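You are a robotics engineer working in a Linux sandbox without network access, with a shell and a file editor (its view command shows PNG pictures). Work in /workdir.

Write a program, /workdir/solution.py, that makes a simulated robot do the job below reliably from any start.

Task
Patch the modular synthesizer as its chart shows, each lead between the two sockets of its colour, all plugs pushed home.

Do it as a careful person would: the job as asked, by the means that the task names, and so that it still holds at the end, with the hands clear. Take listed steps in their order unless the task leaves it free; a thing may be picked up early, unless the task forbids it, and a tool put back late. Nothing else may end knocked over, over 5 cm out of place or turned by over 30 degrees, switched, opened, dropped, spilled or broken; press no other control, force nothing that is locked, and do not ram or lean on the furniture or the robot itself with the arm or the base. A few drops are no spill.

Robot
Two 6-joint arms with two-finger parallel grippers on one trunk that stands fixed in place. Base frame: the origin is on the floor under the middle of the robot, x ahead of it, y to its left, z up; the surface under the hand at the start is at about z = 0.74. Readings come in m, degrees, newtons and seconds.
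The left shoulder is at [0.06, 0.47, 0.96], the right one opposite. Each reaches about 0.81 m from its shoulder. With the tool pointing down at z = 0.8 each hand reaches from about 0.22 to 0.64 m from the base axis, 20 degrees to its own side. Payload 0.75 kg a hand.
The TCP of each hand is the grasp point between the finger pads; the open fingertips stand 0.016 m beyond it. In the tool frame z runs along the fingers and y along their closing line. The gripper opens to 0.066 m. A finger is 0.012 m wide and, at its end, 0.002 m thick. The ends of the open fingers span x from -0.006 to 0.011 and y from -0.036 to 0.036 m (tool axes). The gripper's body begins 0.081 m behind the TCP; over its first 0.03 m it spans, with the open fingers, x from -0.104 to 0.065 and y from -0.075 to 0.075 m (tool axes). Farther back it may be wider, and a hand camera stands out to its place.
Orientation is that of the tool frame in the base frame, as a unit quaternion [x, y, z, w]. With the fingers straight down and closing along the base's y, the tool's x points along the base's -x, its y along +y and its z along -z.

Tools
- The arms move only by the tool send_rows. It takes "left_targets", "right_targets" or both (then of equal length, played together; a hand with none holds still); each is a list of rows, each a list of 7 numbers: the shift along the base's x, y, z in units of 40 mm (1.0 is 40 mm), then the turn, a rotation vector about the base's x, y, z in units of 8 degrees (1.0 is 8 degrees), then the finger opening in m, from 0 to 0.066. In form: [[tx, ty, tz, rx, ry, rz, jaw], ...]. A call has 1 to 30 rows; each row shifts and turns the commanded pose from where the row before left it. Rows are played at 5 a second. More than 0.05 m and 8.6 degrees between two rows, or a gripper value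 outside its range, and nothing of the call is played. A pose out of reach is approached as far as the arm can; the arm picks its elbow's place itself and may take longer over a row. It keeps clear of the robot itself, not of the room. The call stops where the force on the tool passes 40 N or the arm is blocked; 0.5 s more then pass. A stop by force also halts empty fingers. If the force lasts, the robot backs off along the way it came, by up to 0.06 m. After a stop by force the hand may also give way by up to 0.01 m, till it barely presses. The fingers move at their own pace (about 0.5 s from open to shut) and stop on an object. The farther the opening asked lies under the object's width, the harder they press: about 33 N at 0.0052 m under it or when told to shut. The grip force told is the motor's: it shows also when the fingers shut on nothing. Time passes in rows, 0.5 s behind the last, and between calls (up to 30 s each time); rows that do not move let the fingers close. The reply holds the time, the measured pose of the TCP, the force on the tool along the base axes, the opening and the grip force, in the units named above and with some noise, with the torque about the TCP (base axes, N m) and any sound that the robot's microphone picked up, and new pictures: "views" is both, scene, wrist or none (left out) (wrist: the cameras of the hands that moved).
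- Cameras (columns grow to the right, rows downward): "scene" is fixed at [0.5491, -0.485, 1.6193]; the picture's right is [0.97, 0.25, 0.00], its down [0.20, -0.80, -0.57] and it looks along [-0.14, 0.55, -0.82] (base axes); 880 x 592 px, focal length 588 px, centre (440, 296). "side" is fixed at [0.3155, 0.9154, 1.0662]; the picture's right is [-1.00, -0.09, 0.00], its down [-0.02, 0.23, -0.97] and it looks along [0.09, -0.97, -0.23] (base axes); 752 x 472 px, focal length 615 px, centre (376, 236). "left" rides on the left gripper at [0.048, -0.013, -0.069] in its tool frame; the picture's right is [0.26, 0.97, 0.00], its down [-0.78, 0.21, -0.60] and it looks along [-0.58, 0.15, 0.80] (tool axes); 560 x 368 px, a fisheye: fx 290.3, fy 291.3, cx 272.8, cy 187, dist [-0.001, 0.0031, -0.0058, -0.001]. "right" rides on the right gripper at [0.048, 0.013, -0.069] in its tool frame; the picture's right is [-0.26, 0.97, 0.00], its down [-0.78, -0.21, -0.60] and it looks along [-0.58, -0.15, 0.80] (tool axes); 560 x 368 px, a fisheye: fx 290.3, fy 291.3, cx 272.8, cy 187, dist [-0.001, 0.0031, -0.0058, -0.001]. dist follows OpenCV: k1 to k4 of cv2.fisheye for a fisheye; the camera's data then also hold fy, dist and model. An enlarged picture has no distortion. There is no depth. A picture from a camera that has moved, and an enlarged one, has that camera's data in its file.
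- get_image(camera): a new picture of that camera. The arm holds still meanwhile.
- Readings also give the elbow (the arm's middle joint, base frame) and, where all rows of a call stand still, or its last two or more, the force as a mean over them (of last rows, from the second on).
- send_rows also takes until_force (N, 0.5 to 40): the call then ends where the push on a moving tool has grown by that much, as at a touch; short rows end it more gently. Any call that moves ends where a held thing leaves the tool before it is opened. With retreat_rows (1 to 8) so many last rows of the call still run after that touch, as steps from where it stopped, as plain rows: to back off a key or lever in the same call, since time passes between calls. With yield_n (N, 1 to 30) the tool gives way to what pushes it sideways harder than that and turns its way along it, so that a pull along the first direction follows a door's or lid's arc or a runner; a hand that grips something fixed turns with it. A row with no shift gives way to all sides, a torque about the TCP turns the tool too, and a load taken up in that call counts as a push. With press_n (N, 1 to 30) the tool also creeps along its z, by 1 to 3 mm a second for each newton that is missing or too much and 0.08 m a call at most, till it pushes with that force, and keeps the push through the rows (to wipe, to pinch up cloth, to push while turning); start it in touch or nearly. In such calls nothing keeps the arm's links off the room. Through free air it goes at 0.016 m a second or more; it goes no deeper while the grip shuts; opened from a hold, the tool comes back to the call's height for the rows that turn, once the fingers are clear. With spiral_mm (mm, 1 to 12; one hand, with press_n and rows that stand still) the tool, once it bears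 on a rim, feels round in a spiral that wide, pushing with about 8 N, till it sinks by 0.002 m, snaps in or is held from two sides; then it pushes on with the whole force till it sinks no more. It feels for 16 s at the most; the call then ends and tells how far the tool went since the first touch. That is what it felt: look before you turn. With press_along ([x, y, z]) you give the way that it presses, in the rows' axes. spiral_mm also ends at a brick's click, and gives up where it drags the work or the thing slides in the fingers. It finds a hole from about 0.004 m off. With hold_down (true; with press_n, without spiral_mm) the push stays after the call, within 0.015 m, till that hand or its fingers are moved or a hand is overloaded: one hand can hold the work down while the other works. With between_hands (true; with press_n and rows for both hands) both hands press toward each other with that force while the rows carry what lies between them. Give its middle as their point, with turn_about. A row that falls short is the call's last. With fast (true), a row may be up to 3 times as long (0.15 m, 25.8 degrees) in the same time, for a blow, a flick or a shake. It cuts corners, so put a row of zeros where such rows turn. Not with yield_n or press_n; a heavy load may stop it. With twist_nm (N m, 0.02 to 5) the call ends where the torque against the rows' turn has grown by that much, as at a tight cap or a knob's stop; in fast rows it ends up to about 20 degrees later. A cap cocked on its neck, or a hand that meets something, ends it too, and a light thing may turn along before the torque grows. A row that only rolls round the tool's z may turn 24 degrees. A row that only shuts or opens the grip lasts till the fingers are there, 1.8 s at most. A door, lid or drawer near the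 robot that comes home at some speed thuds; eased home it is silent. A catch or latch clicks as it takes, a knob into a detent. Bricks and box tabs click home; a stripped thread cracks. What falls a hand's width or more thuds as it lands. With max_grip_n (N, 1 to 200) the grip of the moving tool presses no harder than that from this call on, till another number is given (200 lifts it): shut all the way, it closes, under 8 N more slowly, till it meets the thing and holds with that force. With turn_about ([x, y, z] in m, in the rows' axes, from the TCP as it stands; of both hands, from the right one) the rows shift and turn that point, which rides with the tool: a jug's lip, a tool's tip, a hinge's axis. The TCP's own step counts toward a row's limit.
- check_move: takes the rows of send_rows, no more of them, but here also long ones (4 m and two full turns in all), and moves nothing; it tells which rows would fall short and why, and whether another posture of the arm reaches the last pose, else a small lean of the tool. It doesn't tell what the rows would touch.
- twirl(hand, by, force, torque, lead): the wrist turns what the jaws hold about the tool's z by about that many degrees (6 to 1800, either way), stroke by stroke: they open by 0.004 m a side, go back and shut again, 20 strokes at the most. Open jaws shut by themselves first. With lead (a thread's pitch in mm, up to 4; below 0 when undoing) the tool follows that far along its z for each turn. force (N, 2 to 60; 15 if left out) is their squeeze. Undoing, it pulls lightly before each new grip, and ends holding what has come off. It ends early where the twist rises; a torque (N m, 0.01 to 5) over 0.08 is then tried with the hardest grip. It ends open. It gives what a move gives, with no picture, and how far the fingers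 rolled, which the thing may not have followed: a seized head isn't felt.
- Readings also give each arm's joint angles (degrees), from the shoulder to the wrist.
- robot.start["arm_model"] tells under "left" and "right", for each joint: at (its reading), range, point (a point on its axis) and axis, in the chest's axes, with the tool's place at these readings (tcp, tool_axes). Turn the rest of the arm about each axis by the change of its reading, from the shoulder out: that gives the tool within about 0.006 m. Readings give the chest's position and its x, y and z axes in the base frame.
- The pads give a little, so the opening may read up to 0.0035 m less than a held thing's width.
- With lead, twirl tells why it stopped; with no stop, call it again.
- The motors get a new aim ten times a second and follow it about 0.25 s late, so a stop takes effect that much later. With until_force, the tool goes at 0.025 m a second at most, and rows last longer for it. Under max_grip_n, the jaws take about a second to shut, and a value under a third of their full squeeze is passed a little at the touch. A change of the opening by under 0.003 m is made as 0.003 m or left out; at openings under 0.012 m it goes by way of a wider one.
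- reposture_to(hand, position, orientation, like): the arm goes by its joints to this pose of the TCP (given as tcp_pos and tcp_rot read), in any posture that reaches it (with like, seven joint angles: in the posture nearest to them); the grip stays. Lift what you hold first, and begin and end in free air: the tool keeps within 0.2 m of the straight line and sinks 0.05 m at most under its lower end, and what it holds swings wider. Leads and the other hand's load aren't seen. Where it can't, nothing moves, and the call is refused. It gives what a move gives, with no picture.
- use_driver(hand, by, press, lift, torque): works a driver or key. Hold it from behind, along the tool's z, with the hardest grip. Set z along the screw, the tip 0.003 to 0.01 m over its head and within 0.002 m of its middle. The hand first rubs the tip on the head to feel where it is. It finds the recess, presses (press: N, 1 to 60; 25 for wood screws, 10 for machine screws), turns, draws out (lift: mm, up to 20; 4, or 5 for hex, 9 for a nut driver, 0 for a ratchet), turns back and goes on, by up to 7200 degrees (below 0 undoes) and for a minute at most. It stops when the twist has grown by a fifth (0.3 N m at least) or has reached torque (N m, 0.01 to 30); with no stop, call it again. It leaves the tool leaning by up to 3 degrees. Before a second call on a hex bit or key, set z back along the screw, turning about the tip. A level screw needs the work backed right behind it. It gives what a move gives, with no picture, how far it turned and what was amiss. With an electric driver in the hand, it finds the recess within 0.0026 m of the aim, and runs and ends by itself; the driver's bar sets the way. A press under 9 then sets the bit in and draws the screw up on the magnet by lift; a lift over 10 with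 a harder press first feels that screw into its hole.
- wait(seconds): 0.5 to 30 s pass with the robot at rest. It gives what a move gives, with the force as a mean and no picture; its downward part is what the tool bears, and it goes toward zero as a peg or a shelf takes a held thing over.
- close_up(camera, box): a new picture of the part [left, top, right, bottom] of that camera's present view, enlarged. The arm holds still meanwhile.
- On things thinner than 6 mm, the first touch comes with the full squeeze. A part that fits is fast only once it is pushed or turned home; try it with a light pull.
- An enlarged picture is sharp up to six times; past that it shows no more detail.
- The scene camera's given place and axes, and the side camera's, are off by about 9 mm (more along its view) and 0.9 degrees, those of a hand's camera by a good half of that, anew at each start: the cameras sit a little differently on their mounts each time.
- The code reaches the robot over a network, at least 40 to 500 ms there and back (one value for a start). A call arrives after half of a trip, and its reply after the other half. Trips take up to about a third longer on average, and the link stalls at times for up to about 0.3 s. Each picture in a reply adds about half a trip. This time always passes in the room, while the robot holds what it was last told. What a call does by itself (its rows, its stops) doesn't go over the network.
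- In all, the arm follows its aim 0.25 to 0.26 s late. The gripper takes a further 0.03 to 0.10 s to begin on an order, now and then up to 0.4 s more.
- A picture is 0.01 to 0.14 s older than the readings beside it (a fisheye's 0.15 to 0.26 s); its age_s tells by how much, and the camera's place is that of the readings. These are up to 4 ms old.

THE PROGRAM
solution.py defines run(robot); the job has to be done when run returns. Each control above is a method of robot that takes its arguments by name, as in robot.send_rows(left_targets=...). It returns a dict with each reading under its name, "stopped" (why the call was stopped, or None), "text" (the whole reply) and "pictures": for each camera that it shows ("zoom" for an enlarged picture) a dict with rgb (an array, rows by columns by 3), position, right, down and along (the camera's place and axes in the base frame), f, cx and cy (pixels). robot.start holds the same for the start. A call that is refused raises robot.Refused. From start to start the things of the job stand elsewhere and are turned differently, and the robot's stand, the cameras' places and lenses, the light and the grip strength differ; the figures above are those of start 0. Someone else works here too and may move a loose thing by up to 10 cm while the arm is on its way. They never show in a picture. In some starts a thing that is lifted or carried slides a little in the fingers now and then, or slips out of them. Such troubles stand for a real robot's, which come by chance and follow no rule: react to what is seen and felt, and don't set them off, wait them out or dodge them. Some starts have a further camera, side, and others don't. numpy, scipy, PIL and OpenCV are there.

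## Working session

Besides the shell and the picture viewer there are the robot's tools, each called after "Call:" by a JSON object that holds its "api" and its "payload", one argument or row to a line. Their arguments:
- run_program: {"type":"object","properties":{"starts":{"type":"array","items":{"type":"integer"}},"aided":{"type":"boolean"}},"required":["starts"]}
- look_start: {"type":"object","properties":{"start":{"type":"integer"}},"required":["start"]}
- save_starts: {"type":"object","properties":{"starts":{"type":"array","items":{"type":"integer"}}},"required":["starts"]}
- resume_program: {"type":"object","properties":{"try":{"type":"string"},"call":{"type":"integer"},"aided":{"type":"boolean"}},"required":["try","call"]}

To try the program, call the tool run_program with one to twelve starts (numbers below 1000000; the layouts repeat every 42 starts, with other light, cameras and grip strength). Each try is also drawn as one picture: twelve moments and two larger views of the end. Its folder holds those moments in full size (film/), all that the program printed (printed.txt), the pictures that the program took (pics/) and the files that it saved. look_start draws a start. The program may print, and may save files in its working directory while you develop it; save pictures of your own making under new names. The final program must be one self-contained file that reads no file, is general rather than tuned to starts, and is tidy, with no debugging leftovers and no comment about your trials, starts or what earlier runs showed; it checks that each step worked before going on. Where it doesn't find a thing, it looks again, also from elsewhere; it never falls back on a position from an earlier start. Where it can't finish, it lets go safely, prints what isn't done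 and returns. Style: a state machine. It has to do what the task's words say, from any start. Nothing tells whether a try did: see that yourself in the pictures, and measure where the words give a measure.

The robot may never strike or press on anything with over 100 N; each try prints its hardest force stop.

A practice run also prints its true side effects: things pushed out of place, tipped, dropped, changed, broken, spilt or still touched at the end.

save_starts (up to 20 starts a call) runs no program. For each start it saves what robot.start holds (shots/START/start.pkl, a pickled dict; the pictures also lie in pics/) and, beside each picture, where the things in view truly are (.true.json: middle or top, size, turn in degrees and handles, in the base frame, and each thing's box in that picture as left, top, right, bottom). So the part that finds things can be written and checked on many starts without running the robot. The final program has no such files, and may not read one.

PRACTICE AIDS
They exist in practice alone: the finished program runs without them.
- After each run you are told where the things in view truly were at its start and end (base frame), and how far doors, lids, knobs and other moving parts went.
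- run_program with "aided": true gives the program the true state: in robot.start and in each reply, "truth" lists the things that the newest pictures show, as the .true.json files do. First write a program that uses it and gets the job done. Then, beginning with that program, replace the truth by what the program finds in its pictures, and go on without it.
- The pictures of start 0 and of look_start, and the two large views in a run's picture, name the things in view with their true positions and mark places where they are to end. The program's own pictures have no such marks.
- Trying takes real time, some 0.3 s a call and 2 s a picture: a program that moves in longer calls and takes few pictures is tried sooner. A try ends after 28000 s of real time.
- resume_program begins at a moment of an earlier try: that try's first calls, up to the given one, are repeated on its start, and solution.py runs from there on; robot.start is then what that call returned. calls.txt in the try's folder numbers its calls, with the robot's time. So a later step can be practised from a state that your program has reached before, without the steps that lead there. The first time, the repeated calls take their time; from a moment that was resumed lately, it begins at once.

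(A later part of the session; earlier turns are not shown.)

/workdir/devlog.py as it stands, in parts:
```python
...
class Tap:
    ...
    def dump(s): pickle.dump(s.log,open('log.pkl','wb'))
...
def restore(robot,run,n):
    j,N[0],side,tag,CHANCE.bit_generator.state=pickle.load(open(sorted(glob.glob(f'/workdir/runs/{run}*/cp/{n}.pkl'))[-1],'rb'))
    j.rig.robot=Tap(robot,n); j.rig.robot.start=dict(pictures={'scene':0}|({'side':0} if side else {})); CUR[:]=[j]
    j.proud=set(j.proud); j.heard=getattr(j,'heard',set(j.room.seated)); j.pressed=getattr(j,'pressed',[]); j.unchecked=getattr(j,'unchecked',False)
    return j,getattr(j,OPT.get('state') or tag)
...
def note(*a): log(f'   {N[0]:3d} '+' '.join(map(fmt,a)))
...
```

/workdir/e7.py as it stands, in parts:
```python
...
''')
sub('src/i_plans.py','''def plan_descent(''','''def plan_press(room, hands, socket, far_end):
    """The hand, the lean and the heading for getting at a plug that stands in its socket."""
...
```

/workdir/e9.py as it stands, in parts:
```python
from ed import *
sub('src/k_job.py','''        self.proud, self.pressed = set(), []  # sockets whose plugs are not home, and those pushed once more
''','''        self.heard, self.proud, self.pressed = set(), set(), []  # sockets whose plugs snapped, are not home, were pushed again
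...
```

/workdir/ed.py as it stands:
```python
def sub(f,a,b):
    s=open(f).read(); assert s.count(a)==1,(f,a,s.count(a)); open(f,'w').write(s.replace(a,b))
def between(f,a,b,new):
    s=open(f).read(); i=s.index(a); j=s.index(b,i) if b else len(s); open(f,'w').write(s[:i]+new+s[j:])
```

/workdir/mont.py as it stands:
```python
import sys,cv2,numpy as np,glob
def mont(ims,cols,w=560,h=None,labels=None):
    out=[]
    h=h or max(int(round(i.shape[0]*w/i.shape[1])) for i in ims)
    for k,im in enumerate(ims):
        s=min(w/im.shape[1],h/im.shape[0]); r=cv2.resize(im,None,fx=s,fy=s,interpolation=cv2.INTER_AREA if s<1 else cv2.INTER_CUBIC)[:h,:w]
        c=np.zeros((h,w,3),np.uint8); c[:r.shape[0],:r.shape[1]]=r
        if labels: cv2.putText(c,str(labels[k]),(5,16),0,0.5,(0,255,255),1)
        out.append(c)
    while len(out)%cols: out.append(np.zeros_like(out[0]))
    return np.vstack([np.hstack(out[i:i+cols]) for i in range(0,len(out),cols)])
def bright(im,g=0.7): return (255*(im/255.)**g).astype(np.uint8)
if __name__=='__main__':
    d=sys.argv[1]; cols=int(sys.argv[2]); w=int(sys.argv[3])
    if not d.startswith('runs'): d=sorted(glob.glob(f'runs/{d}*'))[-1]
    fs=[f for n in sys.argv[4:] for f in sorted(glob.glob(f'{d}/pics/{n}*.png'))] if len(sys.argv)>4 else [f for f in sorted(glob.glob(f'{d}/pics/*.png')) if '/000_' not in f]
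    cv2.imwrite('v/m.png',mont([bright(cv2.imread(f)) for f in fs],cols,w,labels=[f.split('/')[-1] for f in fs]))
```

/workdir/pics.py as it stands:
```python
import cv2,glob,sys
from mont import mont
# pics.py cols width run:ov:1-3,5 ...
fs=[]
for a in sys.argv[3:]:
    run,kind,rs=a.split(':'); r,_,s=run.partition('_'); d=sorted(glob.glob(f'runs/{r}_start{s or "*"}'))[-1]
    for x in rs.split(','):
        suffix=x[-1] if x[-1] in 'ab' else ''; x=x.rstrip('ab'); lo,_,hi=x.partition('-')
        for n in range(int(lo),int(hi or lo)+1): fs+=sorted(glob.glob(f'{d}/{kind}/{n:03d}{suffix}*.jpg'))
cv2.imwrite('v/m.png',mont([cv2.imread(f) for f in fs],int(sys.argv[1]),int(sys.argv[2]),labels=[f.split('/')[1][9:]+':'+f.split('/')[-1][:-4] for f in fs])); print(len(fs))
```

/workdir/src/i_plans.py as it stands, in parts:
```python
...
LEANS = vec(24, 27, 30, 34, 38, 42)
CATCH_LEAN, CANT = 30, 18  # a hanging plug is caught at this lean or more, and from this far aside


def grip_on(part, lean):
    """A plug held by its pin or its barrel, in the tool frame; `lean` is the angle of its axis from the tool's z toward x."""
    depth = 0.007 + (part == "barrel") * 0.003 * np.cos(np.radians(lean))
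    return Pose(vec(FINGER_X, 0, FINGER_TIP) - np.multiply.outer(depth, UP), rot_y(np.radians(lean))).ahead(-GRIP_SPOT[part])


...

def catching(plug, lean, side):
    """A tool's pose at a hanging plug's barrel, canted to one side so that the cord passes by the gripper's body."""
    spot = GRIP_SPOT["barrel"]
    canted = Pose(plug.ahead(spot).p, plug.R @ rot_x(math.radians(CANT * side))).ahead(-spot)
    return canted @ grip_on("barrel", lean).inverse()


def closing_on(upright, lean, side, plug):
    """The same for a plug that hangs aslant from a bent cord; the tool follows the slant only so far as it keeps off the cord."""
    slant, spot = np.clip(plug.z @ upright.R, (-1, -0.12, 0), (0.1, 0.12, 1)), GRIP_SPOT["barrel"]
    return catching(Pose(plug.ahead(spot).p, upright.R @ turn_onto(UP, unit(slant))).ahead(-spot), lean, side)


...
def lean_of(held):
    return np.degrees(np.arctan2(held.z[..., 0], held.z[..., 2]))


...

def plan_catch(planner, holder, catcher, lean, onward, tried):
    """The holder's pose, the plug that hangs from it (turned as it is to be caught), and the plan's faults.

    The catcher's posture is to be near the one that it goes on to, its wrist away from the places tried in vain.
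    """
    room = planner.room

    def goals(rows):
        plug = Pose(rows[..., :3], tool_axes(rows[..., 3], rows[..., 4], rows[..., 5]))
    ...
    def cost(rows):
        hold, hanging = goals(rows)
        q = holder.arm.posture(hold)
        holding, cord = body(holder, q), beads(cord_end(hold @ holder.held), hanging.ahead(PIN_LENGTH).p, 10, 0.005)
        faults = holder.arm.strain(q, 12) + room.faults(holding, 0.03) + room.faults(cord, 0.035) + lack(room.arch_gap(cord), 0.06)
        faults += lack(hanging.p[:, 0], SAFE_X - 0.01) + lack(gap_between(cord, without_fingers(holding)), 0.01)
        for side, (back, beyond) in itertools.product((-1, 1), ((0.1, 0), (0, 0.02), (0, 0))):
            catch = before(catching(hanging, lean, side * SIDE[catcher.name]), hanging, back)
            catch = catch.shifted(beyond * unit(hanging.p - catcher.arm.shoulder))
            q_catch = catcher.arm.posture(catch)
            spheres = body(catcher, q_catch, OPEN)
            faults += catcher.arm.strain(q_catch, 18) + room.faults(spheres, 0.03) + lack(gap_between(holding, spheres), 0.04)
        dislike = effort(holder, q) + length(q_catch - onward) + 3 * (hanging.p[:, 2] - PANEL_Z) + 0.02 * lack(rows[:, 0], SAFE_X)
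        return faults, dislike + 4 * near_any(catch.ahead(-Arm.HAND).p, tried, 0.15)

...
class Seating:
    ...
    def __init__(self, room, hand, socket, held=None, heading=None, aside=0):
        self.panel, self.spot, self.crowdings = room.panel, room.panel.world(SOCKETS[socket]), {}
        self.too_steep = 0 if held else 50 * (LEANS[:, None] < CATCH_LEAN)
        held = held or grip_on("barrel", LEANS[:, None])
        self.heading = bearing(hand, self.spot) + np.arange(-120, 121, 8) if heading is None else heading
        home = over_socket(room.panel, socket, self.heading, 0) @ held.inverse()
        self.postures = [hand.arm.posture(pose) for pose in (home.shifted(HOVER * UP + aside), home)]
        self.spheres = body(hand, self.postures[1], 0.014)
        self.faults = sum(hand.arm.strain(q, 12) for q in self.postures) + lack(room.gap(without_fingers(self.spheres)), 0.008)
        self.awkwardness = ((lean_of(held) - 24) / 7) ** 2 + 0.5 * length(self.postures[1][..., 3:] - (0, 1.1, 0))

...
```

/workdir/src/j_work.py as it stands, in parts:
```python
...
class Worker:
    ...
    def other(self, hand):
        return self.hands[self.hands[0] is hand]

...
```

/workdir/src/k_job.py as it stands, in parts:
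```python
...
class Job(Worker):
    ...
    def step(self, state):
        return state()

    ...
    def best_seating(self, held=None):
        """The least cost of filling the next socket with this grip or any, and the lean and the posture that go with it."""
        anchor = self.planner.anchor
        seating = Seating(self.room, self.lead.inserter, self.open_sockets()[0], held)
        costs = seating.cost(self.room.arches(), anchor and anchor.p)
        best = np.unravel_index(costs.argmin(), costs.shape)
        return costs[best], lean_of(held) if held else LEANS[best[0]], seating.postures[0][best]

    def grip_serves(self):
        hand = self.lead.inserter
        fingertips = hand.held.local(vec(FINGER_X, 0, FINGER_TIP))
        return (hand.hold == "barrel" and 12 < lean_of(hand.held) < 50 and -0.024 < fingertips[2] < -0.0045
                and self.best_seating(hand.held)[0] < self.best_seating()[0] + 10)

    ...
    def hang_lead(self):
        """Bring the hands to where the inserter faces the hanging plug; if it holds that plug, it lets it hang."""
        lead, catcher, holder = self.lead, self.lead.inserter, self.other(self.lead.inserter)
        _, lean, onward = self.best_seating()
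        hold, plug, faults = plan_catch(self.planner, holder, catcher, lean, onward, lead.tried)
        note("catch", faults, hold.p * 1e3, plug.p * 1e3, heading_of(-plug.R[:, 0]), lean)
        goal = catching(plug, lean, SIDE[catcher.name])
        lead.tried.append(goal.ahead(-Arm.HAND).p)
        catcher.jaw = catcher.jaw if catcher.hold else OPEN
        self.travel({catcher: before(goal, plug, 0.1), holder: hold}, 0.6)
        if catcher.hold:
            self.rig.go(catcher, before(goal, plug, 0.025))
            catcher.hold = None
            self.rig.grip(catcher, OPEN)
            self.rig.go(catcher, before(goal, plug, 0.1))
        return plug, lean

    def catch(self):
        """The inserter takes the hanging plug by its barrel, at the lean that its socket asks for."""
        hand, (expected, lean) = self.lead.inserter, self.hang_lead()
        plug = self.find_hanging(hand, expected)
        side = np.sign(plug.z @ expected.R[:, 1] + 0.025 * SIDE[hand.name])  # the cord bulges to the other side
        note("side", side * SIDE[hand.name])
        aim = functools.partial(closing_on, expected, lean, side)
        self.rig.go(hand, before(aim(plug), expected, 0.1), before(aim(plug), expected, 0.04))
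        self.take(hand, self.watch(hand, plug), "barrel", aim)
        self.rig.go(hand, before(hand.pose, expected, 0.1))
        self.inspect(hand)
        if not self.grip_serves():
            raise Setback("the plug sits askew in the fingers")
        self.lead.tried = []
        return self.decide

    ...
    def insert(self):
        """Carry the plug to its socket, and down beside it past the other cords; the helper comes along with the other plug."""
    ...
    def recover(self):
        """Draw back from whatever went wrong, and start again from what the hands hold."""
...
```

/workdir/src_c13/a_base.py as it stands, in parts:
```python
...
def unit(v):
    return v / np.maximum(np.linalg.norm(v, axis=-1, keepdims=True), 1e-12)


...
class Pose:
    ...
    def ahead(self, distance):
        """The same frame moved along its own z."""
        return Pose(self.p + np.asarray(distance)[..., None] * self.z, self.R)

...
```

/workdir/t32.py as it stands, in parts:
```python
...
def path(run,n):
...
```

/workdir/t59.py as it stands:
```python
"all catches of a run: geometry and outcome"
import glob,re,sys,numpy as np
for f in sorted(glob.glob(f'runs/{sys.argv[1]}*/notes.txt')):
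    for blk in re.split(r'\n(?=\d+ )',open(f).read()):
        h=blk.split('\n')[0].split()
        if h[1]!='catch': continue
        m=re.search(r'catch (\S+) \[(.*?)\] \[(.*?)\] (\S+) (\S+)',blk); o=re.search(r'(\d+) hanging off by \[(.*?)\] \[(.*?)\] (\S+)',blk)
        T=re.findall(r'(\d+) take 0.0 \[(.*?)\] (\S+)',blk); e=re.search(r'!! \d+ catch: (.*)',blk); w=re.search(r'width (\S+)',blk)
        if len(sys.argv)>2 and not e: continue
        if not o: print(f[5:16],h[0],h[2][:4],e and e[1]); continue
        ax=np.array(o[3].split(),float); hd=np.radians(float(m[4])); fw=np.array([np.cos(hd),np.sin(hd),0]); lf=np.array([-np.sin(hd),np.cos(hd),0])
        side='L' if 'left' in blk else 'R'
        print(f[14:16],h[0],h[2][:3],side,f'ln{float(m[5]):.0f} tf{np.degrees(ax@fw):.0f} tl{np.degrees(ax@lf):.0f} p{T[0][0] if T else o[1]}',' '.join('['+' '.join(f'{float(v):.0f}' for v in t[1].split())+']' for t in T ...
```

View /workdir/v/m.png

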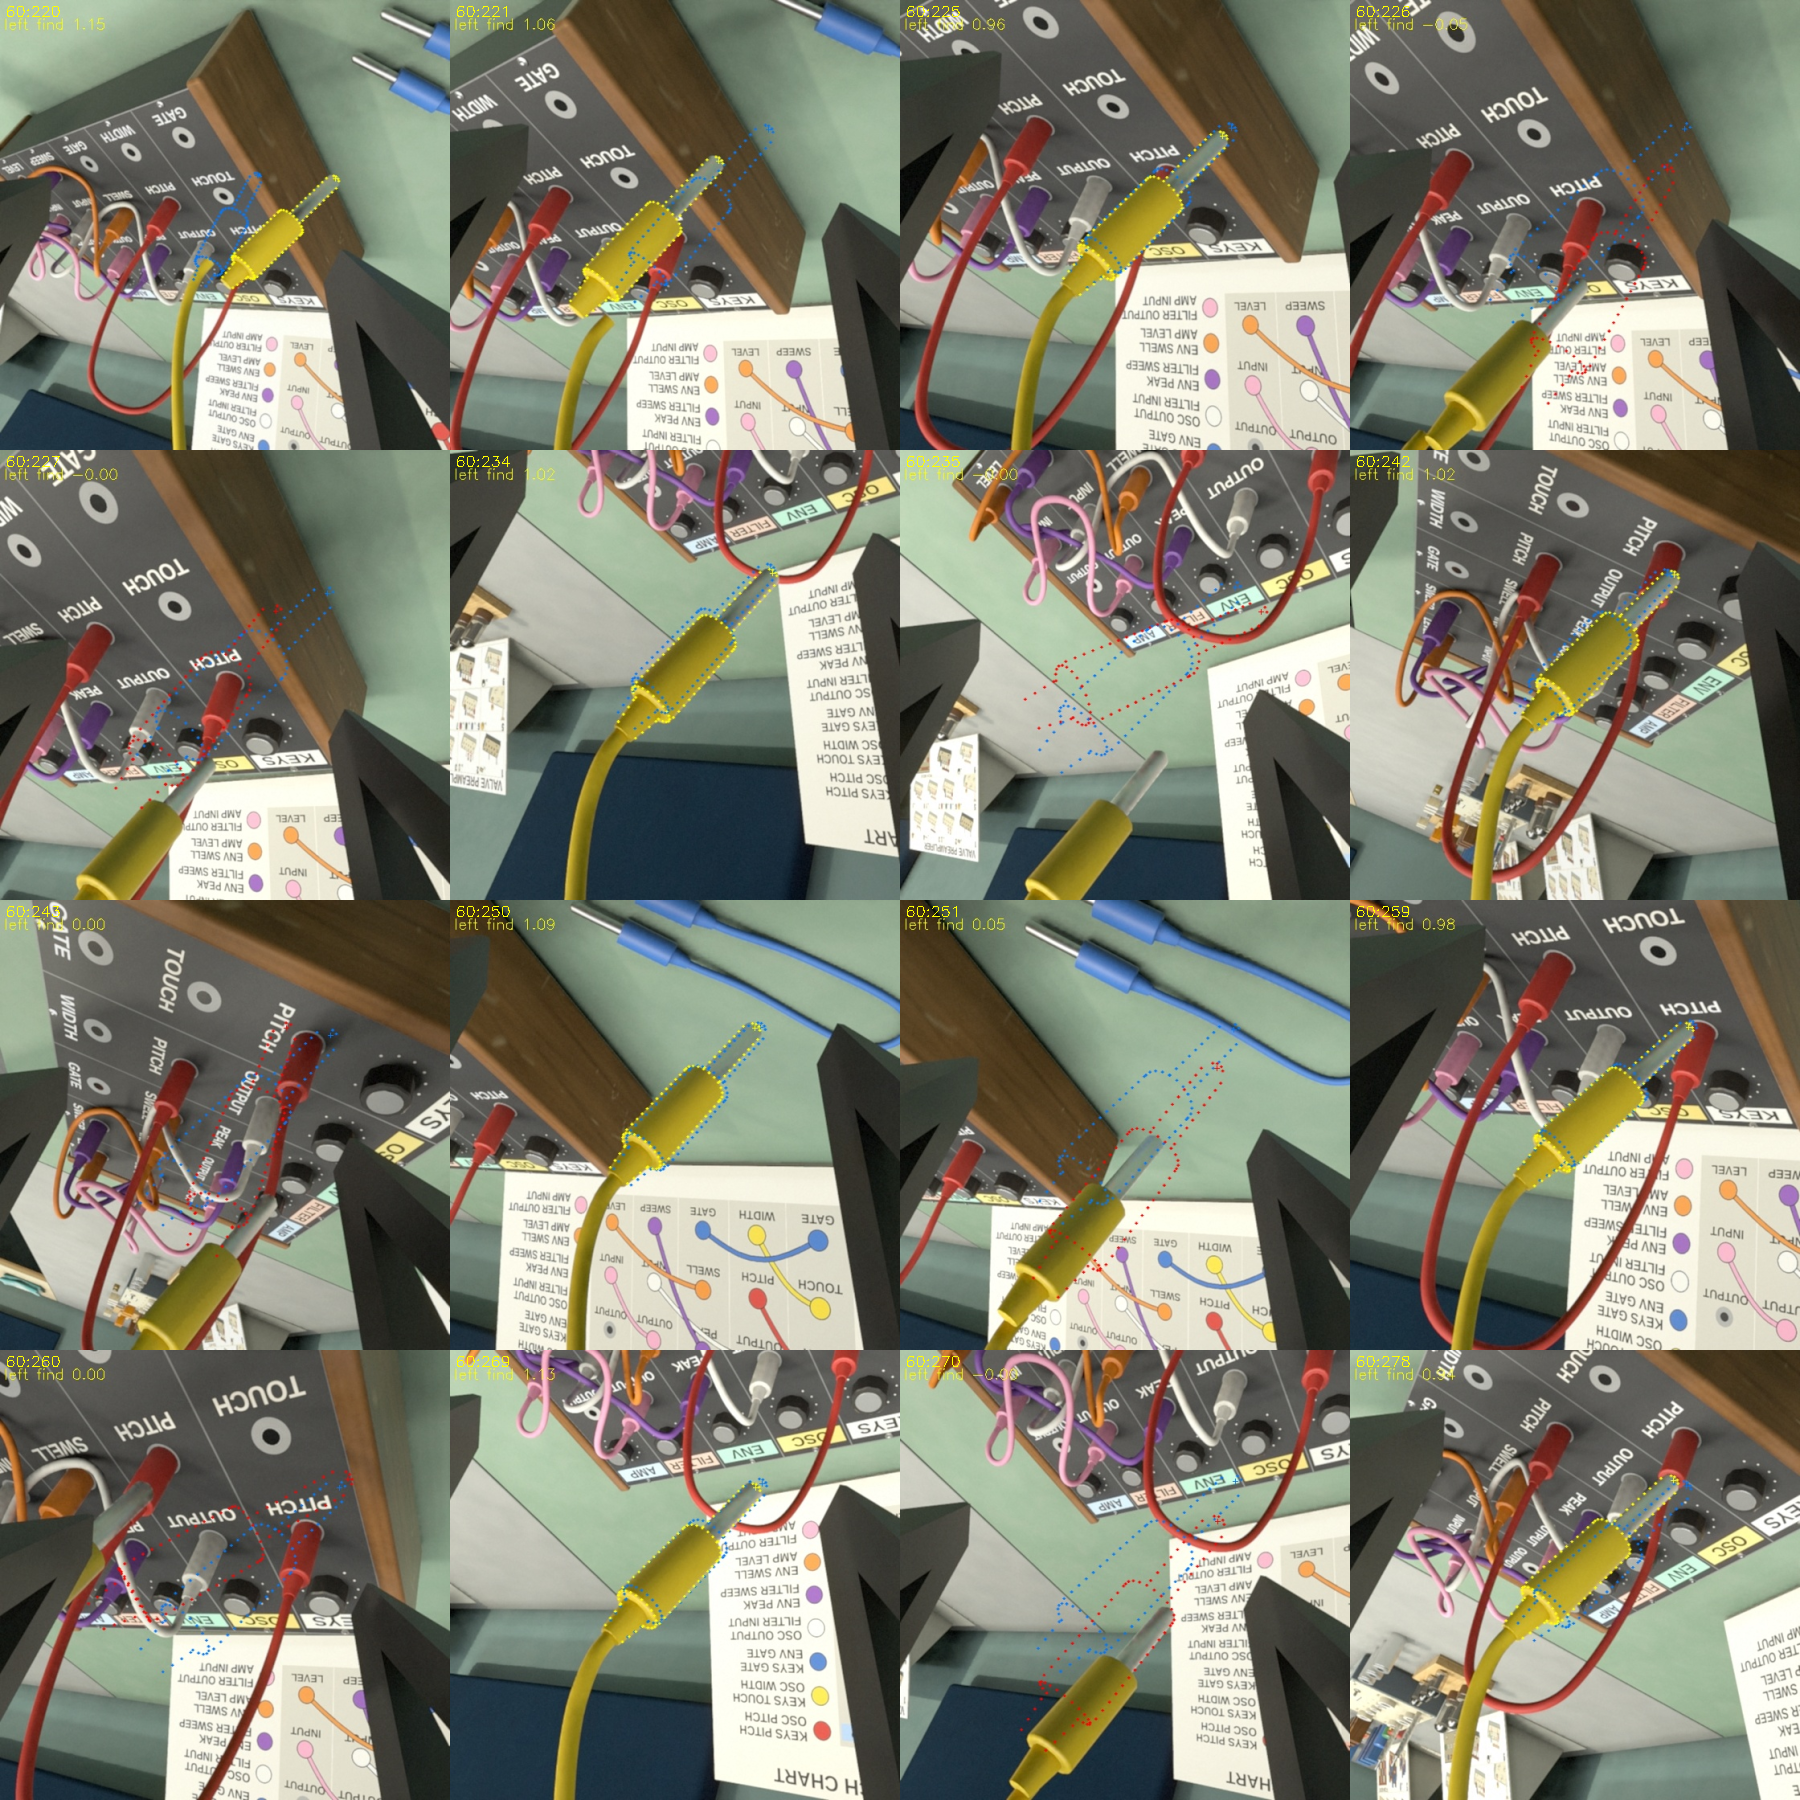

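```bash
cd /workdir && python3 - <<'E'
from ed import *
f='src/i_plans.py'
sub(f,"CATCH_LEAN, CANT = 30, 18  # a hanging plug is caught at this lean or more, and from this far aside","CATCH_LEAN = 30  # a hanging plug is caught at this lean or more\nCANTS = (18, -22, 28, -28)  # and from this far aside, try by try, away from where its cord seems to bulge")
sub(f,"def catching(plug, lean, side):","def catching(plug, lean, cant):")
sub(f,"rot_x(math.radians(CANT * side))","rot_x(math.radians(cant))")
sub(f,"def closing_on(upright, lean, side, plug):","def closing_on(upright, lean, cant, plug):")
sub(f,"unit(slant))).ahead(-spot), lean, side)","unit(slant))).ahead(-spot), lean, cant)")
sub(f,"def plan_catch(planner, holder, catcher, lean, onward, tried):","def plan_catch(planner, holder, catcher, lean, cant, onward, tried):")
sub(f,"catching(hanging, lean, side * SIDE[catcher.name])","catching(hanging, lean, side * abs(cant) * SIDE[catcher.name])")
f='src/k_job.py'
sub(f,"""        _, lean, onward = self.best_seating()
        hold, plug, faults = plan_catch(self.planner, holder, catcher, lean, onward, lead.tried)
""","""        (_, lean, onward), cant = self.best_seating(), CANTS[len(lead.tried) % len(CANTS)]
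        hold, plug, faults = plan_catch(self.planner, holder, catcher, lean, cant, onward, lead.tried)
""")
sub(f,"goal = catching(plug, lean, SIDE[catcher.name])","goal = catching(plug, lean, abs(cant) * SIDE[catcher.name])")
sub(f,"        return plug, lean\n","        return plug, lean, cant\n")
sub(f,"hand, (expected, lean) = self.lead.inserter","hand, (expected, lean, cant) = self.lead.inserter")
sub(f,"aim = functools.partial(closing_on, expected, lean, side)","aim = functools.partial(closing_on, expected, lean, side * cant)")
sub(f,"""note("side", side * SIDE[hand.name])""","""note("side", side * np.sign(cant) * SIDE[hand.name], cant)""")
E
cat > solution.py <<'E'
import sys; sys.path.insert(0,'/workdir')
from devlog import *
def run(robot):
    j,state=restore(robot,'039_start60',626)
    for k in (1,2,3,1,2,3,0):
        j.lead.tried=[CHANCE.uniform((0.2,0,1),(0.5,0.4,1.4)) for _ in range(k)]
        try:
            j.step(j.catch); print(k,'caught',lean_of(j.lead.inserter.held))
        except Setback as e:
            print(k,e); j.recover()
        if not j.other(j.lead.inserter).hold: break
    j.rig.robot.dump()
E
grep -n "CANT\|catching(" src/*.py fake.py | cut -c1-170
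```

```text
src/i_plans.py:7:CANTS = (18, -22, 28, -28)  # and from this far aside, try by try, away from where its cord seems to bulge
src/i_plans.py:34:def catching(plug, lean, cant):
src/i_plans.py:44:    return catching(Pose(plug.ahead(spot).p, upright.R @ turn_onto(UP, unit(slant))).ahead(-spot), lean, cant)
src/i_plans.py:190:            catch = before(catching(hanging, lean, side * abs(cant) * SIDE[catcher.name]), hanging, back)
src/k_job.py:227:        (_, lean, onward), cant = self.best_seating(), CANTS[len(lead.tried) % len(CANTS)]
src/k_job.py:230:        goal = catching(plug, lean, abs(cant) * SIDE[catcher.name])
```

Call:
{"api": "resume_program", "payload": {
  "try": "039_start60",
  "call": 626
}}

```text
start 60: the program ran to its end; ended at 1485 s after 160 calls; force stops 0; side effects: sy yellow b is still touched; sy yellow lead is still touched; picture: runs/042_start60/film.png
truly, at the start (base frame, m): red synthesizer lead middle [0.271, 0.219, 0.743]; red synthesizer plug middle [0.29, 0.119, 0.747], turned -173.0 degrees; red synthesizer plug middle [0.327, 0.134, 0.747], turned -172.0 degrees; yellow synthesizer lead middle [0.363, -0.422, 0.743]; yellow synthesizer plug middle [0.316, -0.331, 0.747], turned 142.0 degrees; yellow synthesizer plug middle [0.354, -0.32, 0.747], turned 71.0 degrees; blue synthesizer lead middle [0.467, 0.23, 0.745]; blue synthesizer plug middle [0.394, 0.162, 0.747], turned -34.0 degrees; blue synthesizer plug middle [0.43, 0.131, 0.747], turned -29.0 degrees; white synthesizer lead middle [0.483, -0.444, 0.743]; white synthesizer plug middle [0.447, -0.348, 0.747], turned 136.0 degrees; white synthesizer plug middle [0.487, -0.342, 0.747], turned 65.0 degrees; purple synthesizer lead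 middle [0.503, 0.236, 0.744]; purple synthesizer plug middle [0.508, 0.136, 0.747], turned -25.0 degrees; purple synthesizer plug middle [0.523, 0.137, 0.747], turned 5.0 degrees; orange synthesizer lead middle [0.55, -0.392, 0.743]
truly, at the end (base frame, m): red synthesizer lead middle [0.46, -0.009, 0.92]; red synthesizer plug middle [0.483, 0.021, 0.821], turned 169.0 degrees; red synthesizer plug middle [0.433, -0.035, 0.821], turned 100.0 degrees; yellow synthesizer lead middle [0.381, 0.128, 1.115]; yellow synthesizer plug middle [0.382, 0.118, 0.955], turned -133.0 degrees; yellow synthesizer plug middle [0.333, 0.112, 1.256], turned 136.0 degrees; blue synthesizer lead middle [0.478, 0.212, 0.743]; blue synthesizer plug middle [0.396, 0.154, 0.747], turned 74.0 degrees; blue synthesizer plug middle [0.417, 0.13, 0.747], turned -17.0 degrees; white synthesizer lead middle [0.442, -0.084, 0.859]; white synthesizer plug middle [0.437, -0.143, 0.821], turned -179.0 degrees; white synthesizer plug middle [0.485, -0.034, 0.821], turned 52.0 degrees; purple synthesizer lead middle [0.429, -0.139, 0.862]; purple synthesizer plug middle [0.385, -0.145, 0.821], turned 107.0 degrees; purple synthesizer plug middle [0.487, -0.088, 0.821], turned 81.0 degrees; orange synthesizer lead middle [0.402, -0.131, 0.854]
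1 the left hand does not get at the barrel
2 the left hand does not get at the barrel
3 the left hand does not get at the barrel
1 the left hand does not get at the barrel
2 the left hand does not get at the barrel
3 the left hand does not get at the barrel
0 the left hand missed the barrel
```

```bash
cd /workdir && python3 t59.py 042 && grep -E "take|side|hanging|catch" runs/042_start60/notes.txt | head -70; python3 pics.py 4 450 042_60:ov:220-240 >/dev/null
```

```text
60 626 yel L ln30 tf-22 tl20 p227 [10 1 -0] [10 2 1] [12 3 1]  !!d does not get at the barrel
60 652 yel L ln30 tf-15 tl8 p235 [11 5 -5] [7 4 -5] [7 9 -5]  !!d does not get at the barrel
60 673 yel L ln30 tf-16 tl6 p243 [12 -9 3] [17 -6 3] [16 -5 3]  !!d does not get at the barrel
60 691 yel L ln30 tf-19 tl4 p256 [12 2 -4] [9 1 -2] [8 0 -1]  !!d does not get at the barrel
60 720 yel L ln30 tf-15 tl13 p266 [7 -0 -2] [6 1 0] [6 2 -1]  !!d does not get at the barrel
60 743 yel L ln30 tf-14 tl18 p274 [11 -1 -1] [9 -2 0] [11 -1 -2]  !!d does not get at the barrel
60 761 yel L ln30 tf-12 tl19 p284 [4 -0 1] [-11 13 -8] [1 -0 1] 1.5 !! left hand missed the barrel
626 catch yellow t=0 real=0
   219 catch 0.0 [300 45.7 1253] [378 82.7 948] -37.8 30.0
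   221 hanging off by [7.7 61.5 -3.2] [-0.08 0.51 -0.86] 0.63
   222 hanging off by [-29.0 -50.7 9.1] [-0.14 0.32 -0.94] 1.00
   223 hanging off by [21.9 22.8 -2.9] [-0.08 0.43 -0.90] 0.97
   223 side -1.0 -22
   227 take 0.0 [10.0 0.7 -0.2] 1.06
   228 take 0.0 [9.6 2.2 0.6] 1.05
   229 take 0.0 [12.1 3.4 0.9] 0.98
!! 650 catch: the left hand does not get at the barrel
652 catch yellow t=1202 real=93
   230 catch 0.0 [331 96.1 1169] [415 117 863] -59.0 30.0
   231 hanging off by [-3.3 26.0 -8.4] [-0.01 0.30 -0.95] 1.14
   231 side 1.0 28
   235 take 0.0 [10.8 5.0 -5.3] 0.98
   236 take 0.0 [7.3 4.1 -5.2] 0.91
   237 take 0.0 [6.8 8.8 -4.7] 1.00
!! 669 catch: the left hand does not get at the barrel
673 catch yellow t=1246 real=152
   238 catch 0.0 [298 54.3 1265] [388 86.3 989] -55.2 30.0
   239 hanging off by [3.0 33.3 7.0] [-0.07 0.29 -0.95] 0.97
   239 side -1.0 -28
   243 take 0.0 [12.5 -8.6 3.1] 0.97
   244 take 0.0 [16.7 -5.8 2.9] 0.90
   245 take 0.0 [16.2 -4.9 3.1] 0.88
!! 689 catch: the left hand does not get at the barrel
691 catch yellow t=1280 real=200
   246 catch 0.0 [298 68.4 1199] [377 101 892] -60.0 30.0
   247 hanging off by [-9.5 34.8 -3.0] [-0.10 0.32 -0.94] 1.16
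   247 side -1.0 -22
   256 take 0.0 [11.5 1.8 -4.5] 0.94
   257 take 0.0 [9.1 0.9 -2.1] 0.94
   258 take 0.0 [8.4 0.5 -0.7] 0.92
!! 718 catch: the left hand does not get at the barrel
720 catch yellow t=1348 real=294
   259 catch 0.0 [285 73.7 1201] [372 99.3 906] -37.7 30.0
   260 hanging off by [1.4 44.4 -6.0] [-0.06 0.34 -0.94] 0.78
   260 side 1.0 28
   266 take 0.0 [7.1 -0.2 -2.4] 0.81
   267 take 0.0 [6.0 0.6 0.2] 0.73
   268 take 0.0 [6.5 1.5 -0.9] 0.79
!! 741 catch: the left hand does not get at the barrel
743 catch yellow t=1398 real=364
   269 catch 0.0 [311 94.9 1252] [388 115 936] -33.9 30.0
   270 hanging off by [3.1 44.6 4.4] [-0.03 0.39 -0.92] 0.73
   270 side -1.0 -28
   274 take 0.0 [11.4 -1.0 -0.9] 1.26
   275 take 0.0 [9.3 -2.0 0.0] 1.27
   276 take 0.0 [10.9 -0.8 -1.9] 1.20
!! 759 catch: the left hand does not get at the barrel
761 catch yellow t=1430 real=407
   277 catch 0.0 [323 85.5 1281] [394 103 957] -35.1 30.0
   278 hanging off by [-4.1 46.3 -5.8] [0.02 0.40 -0.91] 1.08
   278 side 1.0 18
   284 take 0.0 [4.4 -0.0 1.2] 0.25
   285 take 0.0 [-11.1 13.2 -7.7] 0.50
   286 take 0.0 [1.09 -0.06 0.82] 0.08
!! 782 catch: the left hand missed the barrel
```

View /workdir/v/m.png

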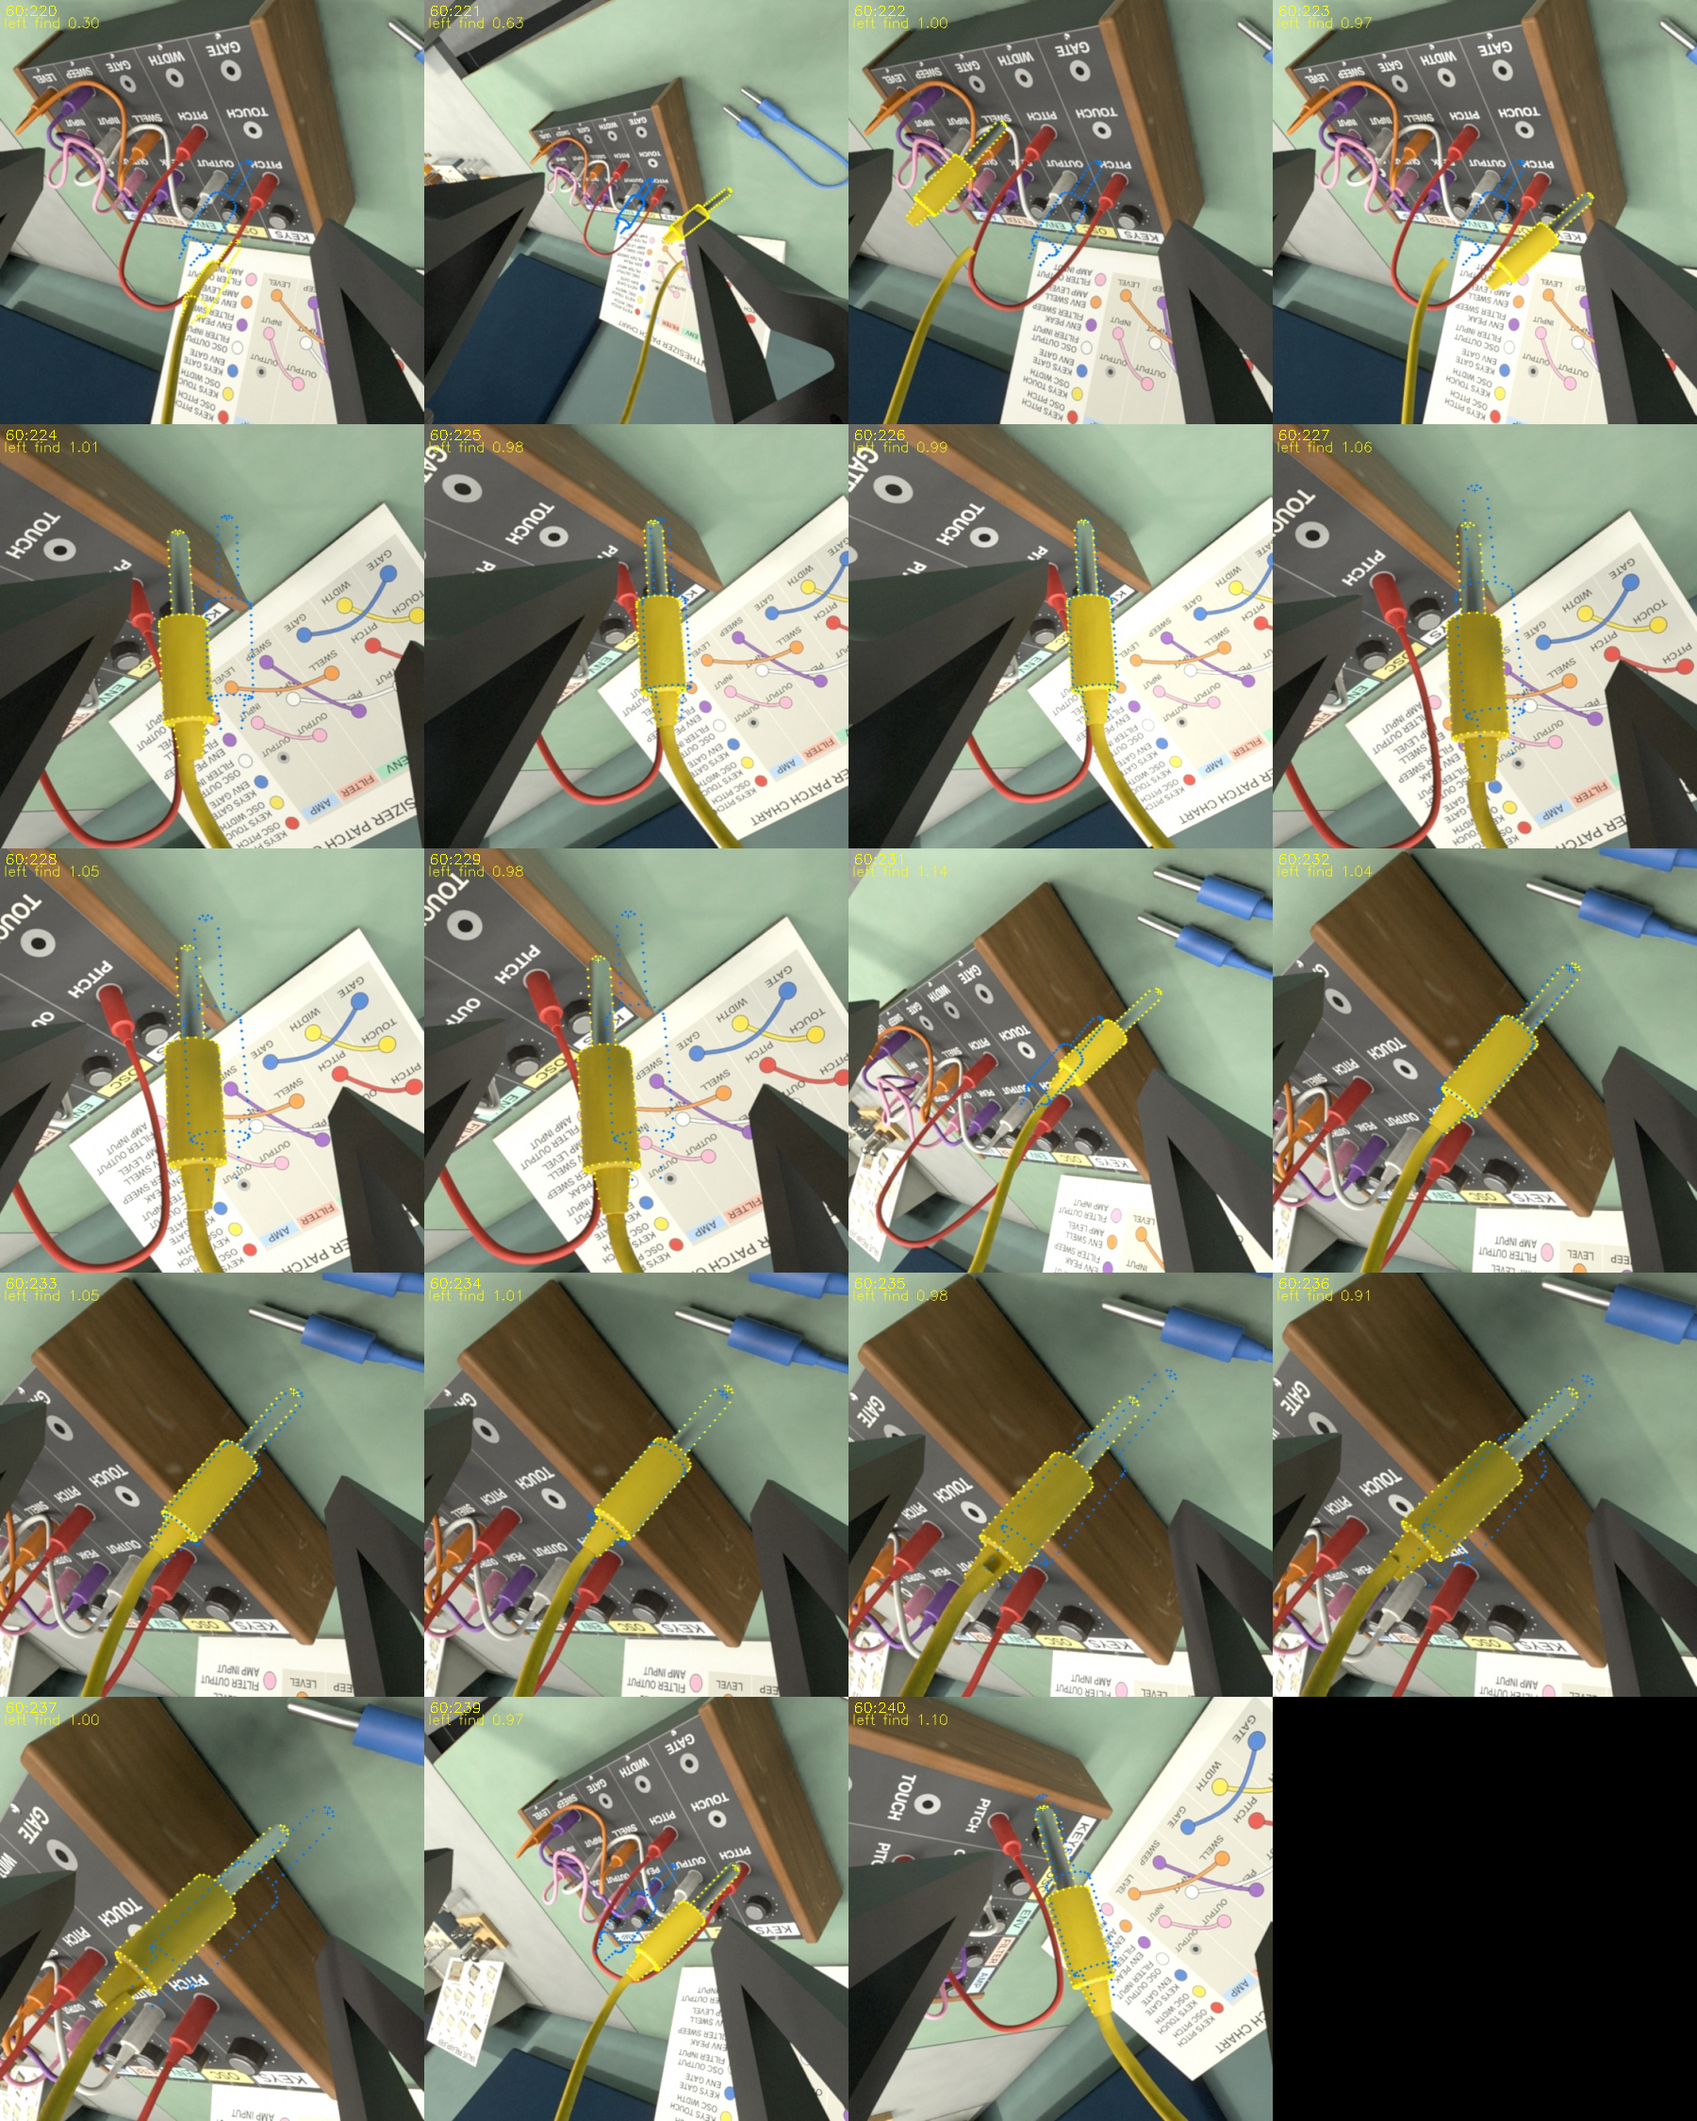

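```bash
cd /workdir && python3 - <<'E'
from ed import *
f='src/i_plans.py'
between(f,"CATCH_LEAN = 30","\n\ndef grip_on","CATCHES = ((30, 18), (37, -22), (37, 28), (43, -22))  # least lean and cant at which a hanging plug is caught, try by try\n")
sub(f,"LEANS[:, None] < CATCH_LEAN","LEANS[:, None] < CATCHES[0][0]")
f='src/k_job.py'
sub(f,"""        (_, lean, onward), cant = self.best_seating(), CANTS[len(lead.tried) % len(CANTS)]
""","""        (_, lean, onward), (least_lean, cant) = self.best_seating(), CATCHES[len(lead.tried) % len(CATCHES)]
        lean = max(lean, least_lean)
""")
sub(f,"self.best_seating()[0] + 10)","self.best_seating()[0] + 10 + 3 * self.lead.streak)")
E
sed -n 1,12p src/i_plans.py; sed -i 's/for k in (1,2,3,1,2,3,0)/for k in (1,2,3,1,2,0)/' solution.py
```

```text
HOVER = 0.085
SAFE_X = 0.31  # a lead hangs no nearer than this, so that it would fall on the table
GRIP_SPOT = {"pin": 0.018, "barrel": -0.02}  # along the plug
PICK_OPENING = {"pin": 0.018, "barrel": 0.025}
LEANS = vec(24, 27, 30, 34, 38, 42)
CATCHES = ((30, 18), (37, -22), (37, 28), (43, -22))  # least lean and cant at which a hanging plug is caught, try by try


def grip_on(part, lean):
    """A plug held by its pin or its barrel, in the tool frame; `lean` is the angle of its axis from the tool's z toward x."""
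    depth = 0.007 + (part == "barrel") * 0.003 * np.cos(np.radians(lean))
    return Pose(vec(FINGER_X, 0, FINGER_TIP) - np.multiply.outer(depth, UP), rot_y(np.radians(lean))).ahead(-GRIP_SPOT[part])
```

Call:
{"api": "resume_program", "payload": {
  "try": "039_start60",
  "call": 626
}}

```text
start 60: the program ran to its end; ended at 1269 s after 53 calls; force stops 0; side effects: sy yellow b is still touched; picture: runs/043_start60/film.png
truly, at the start (base frame, m): red synthesizer lead middle [0.271, 0.219, 0.743]; red synthesizer plug middle [0.29, 0.119, 0.747], turned -173.0 degrees; red synthesizer plug middle [0.327, 0.134, 0.747], turned -172.0 degrees; yellow synthesizer lead middle [0.363, -0.422, 0.743]; yellow synthesizer plug middle [0.316, -0.331, 0.747], turned 142.0 degrees; yellow synthesizer plug middle [0.354, -0.32, 0.747], turned 71.0 degrees; blue synthesizer lead middle [0.467, 0.23, 0.745]; blue synthesizer plug middle [0.394, 0.162, 0.747], turned -34.0 degrees; blue synthesizer plug middle [0.43, 0.131, 0.747], turned -29.0 degrees; white synthesizer lead middle [0.483, -0.444, 0.743]; white synthesizer plug middle [0.447, -0.348, 0.747], turned 136.0 degrees; white synthesizer plug middle [0.487, -0.342, 0.747], turned 65.0 degrees; purple synthesizer lead middle [0.503, 0.236, 0.744]; purple synthesizer plug middle [0.508, 0.136, 0.747], turned -25.0 degrees; purple synthesizer plug middle [0.523, 0.137, 0.747], turned 5.0 degrees; orange synthesizer lead middle [0.55, -0.392, 0.743]
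truly, at the end (base frame, m): red synthesizer lead middle [0.46, -0.009, 0.92]; red synthesizer plug middle [0.483, 0.021, 0.821], turned 169.0 degrees; red synthesizer plug middle [0.433, -0.035, 0.821], turned 100.0 degrees; yellow synthesizer lead middle [0.067, -0.923, 1.348]; yellow synthesizer plug middle [0.059, -0.935, 1.188], turned -2.0 degrees; yellow synthesizer plug middle [0.143, -0.882, 1.449], turned -93.0 degrees; blue synthesizer lead middle [0.478, 0.212, 0.743]; blue synthesizer plug middle [0.396, 0.154, 0.747], turned 74.0 degrees; blue synthesizer plug middle [0.417, 0.13, 0.747], turned -17.0 degrees; white synthesizer lead middle [0.442, -0.084, 0.859]; white synthesizer plug middle [0.437, -0.143, 0.821], turned -179.0 degrees; white synthesizer plug middle [0.485, -0.034, 0.821], turned 52.0 degrees; purple synthesizer lead middle [0.429, -0.139, 0.862]; purple synthesizer plug middle [0.385, -0.145, 0.821], turned 107.0 degrees; purple synthesizer plug middle [0.487, -0.088, 0.821], turned 81.0 degrees; orange synthesizer lead middle [0.402, -0.131, 0.854]
1 the hanging plug cannot be seen
2 the hanging plug cannot be seen
3 the right hand did not arrive
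1 the left hand did not arrive
2 the left hand did not arrive
0 the left hand did not arrive
```

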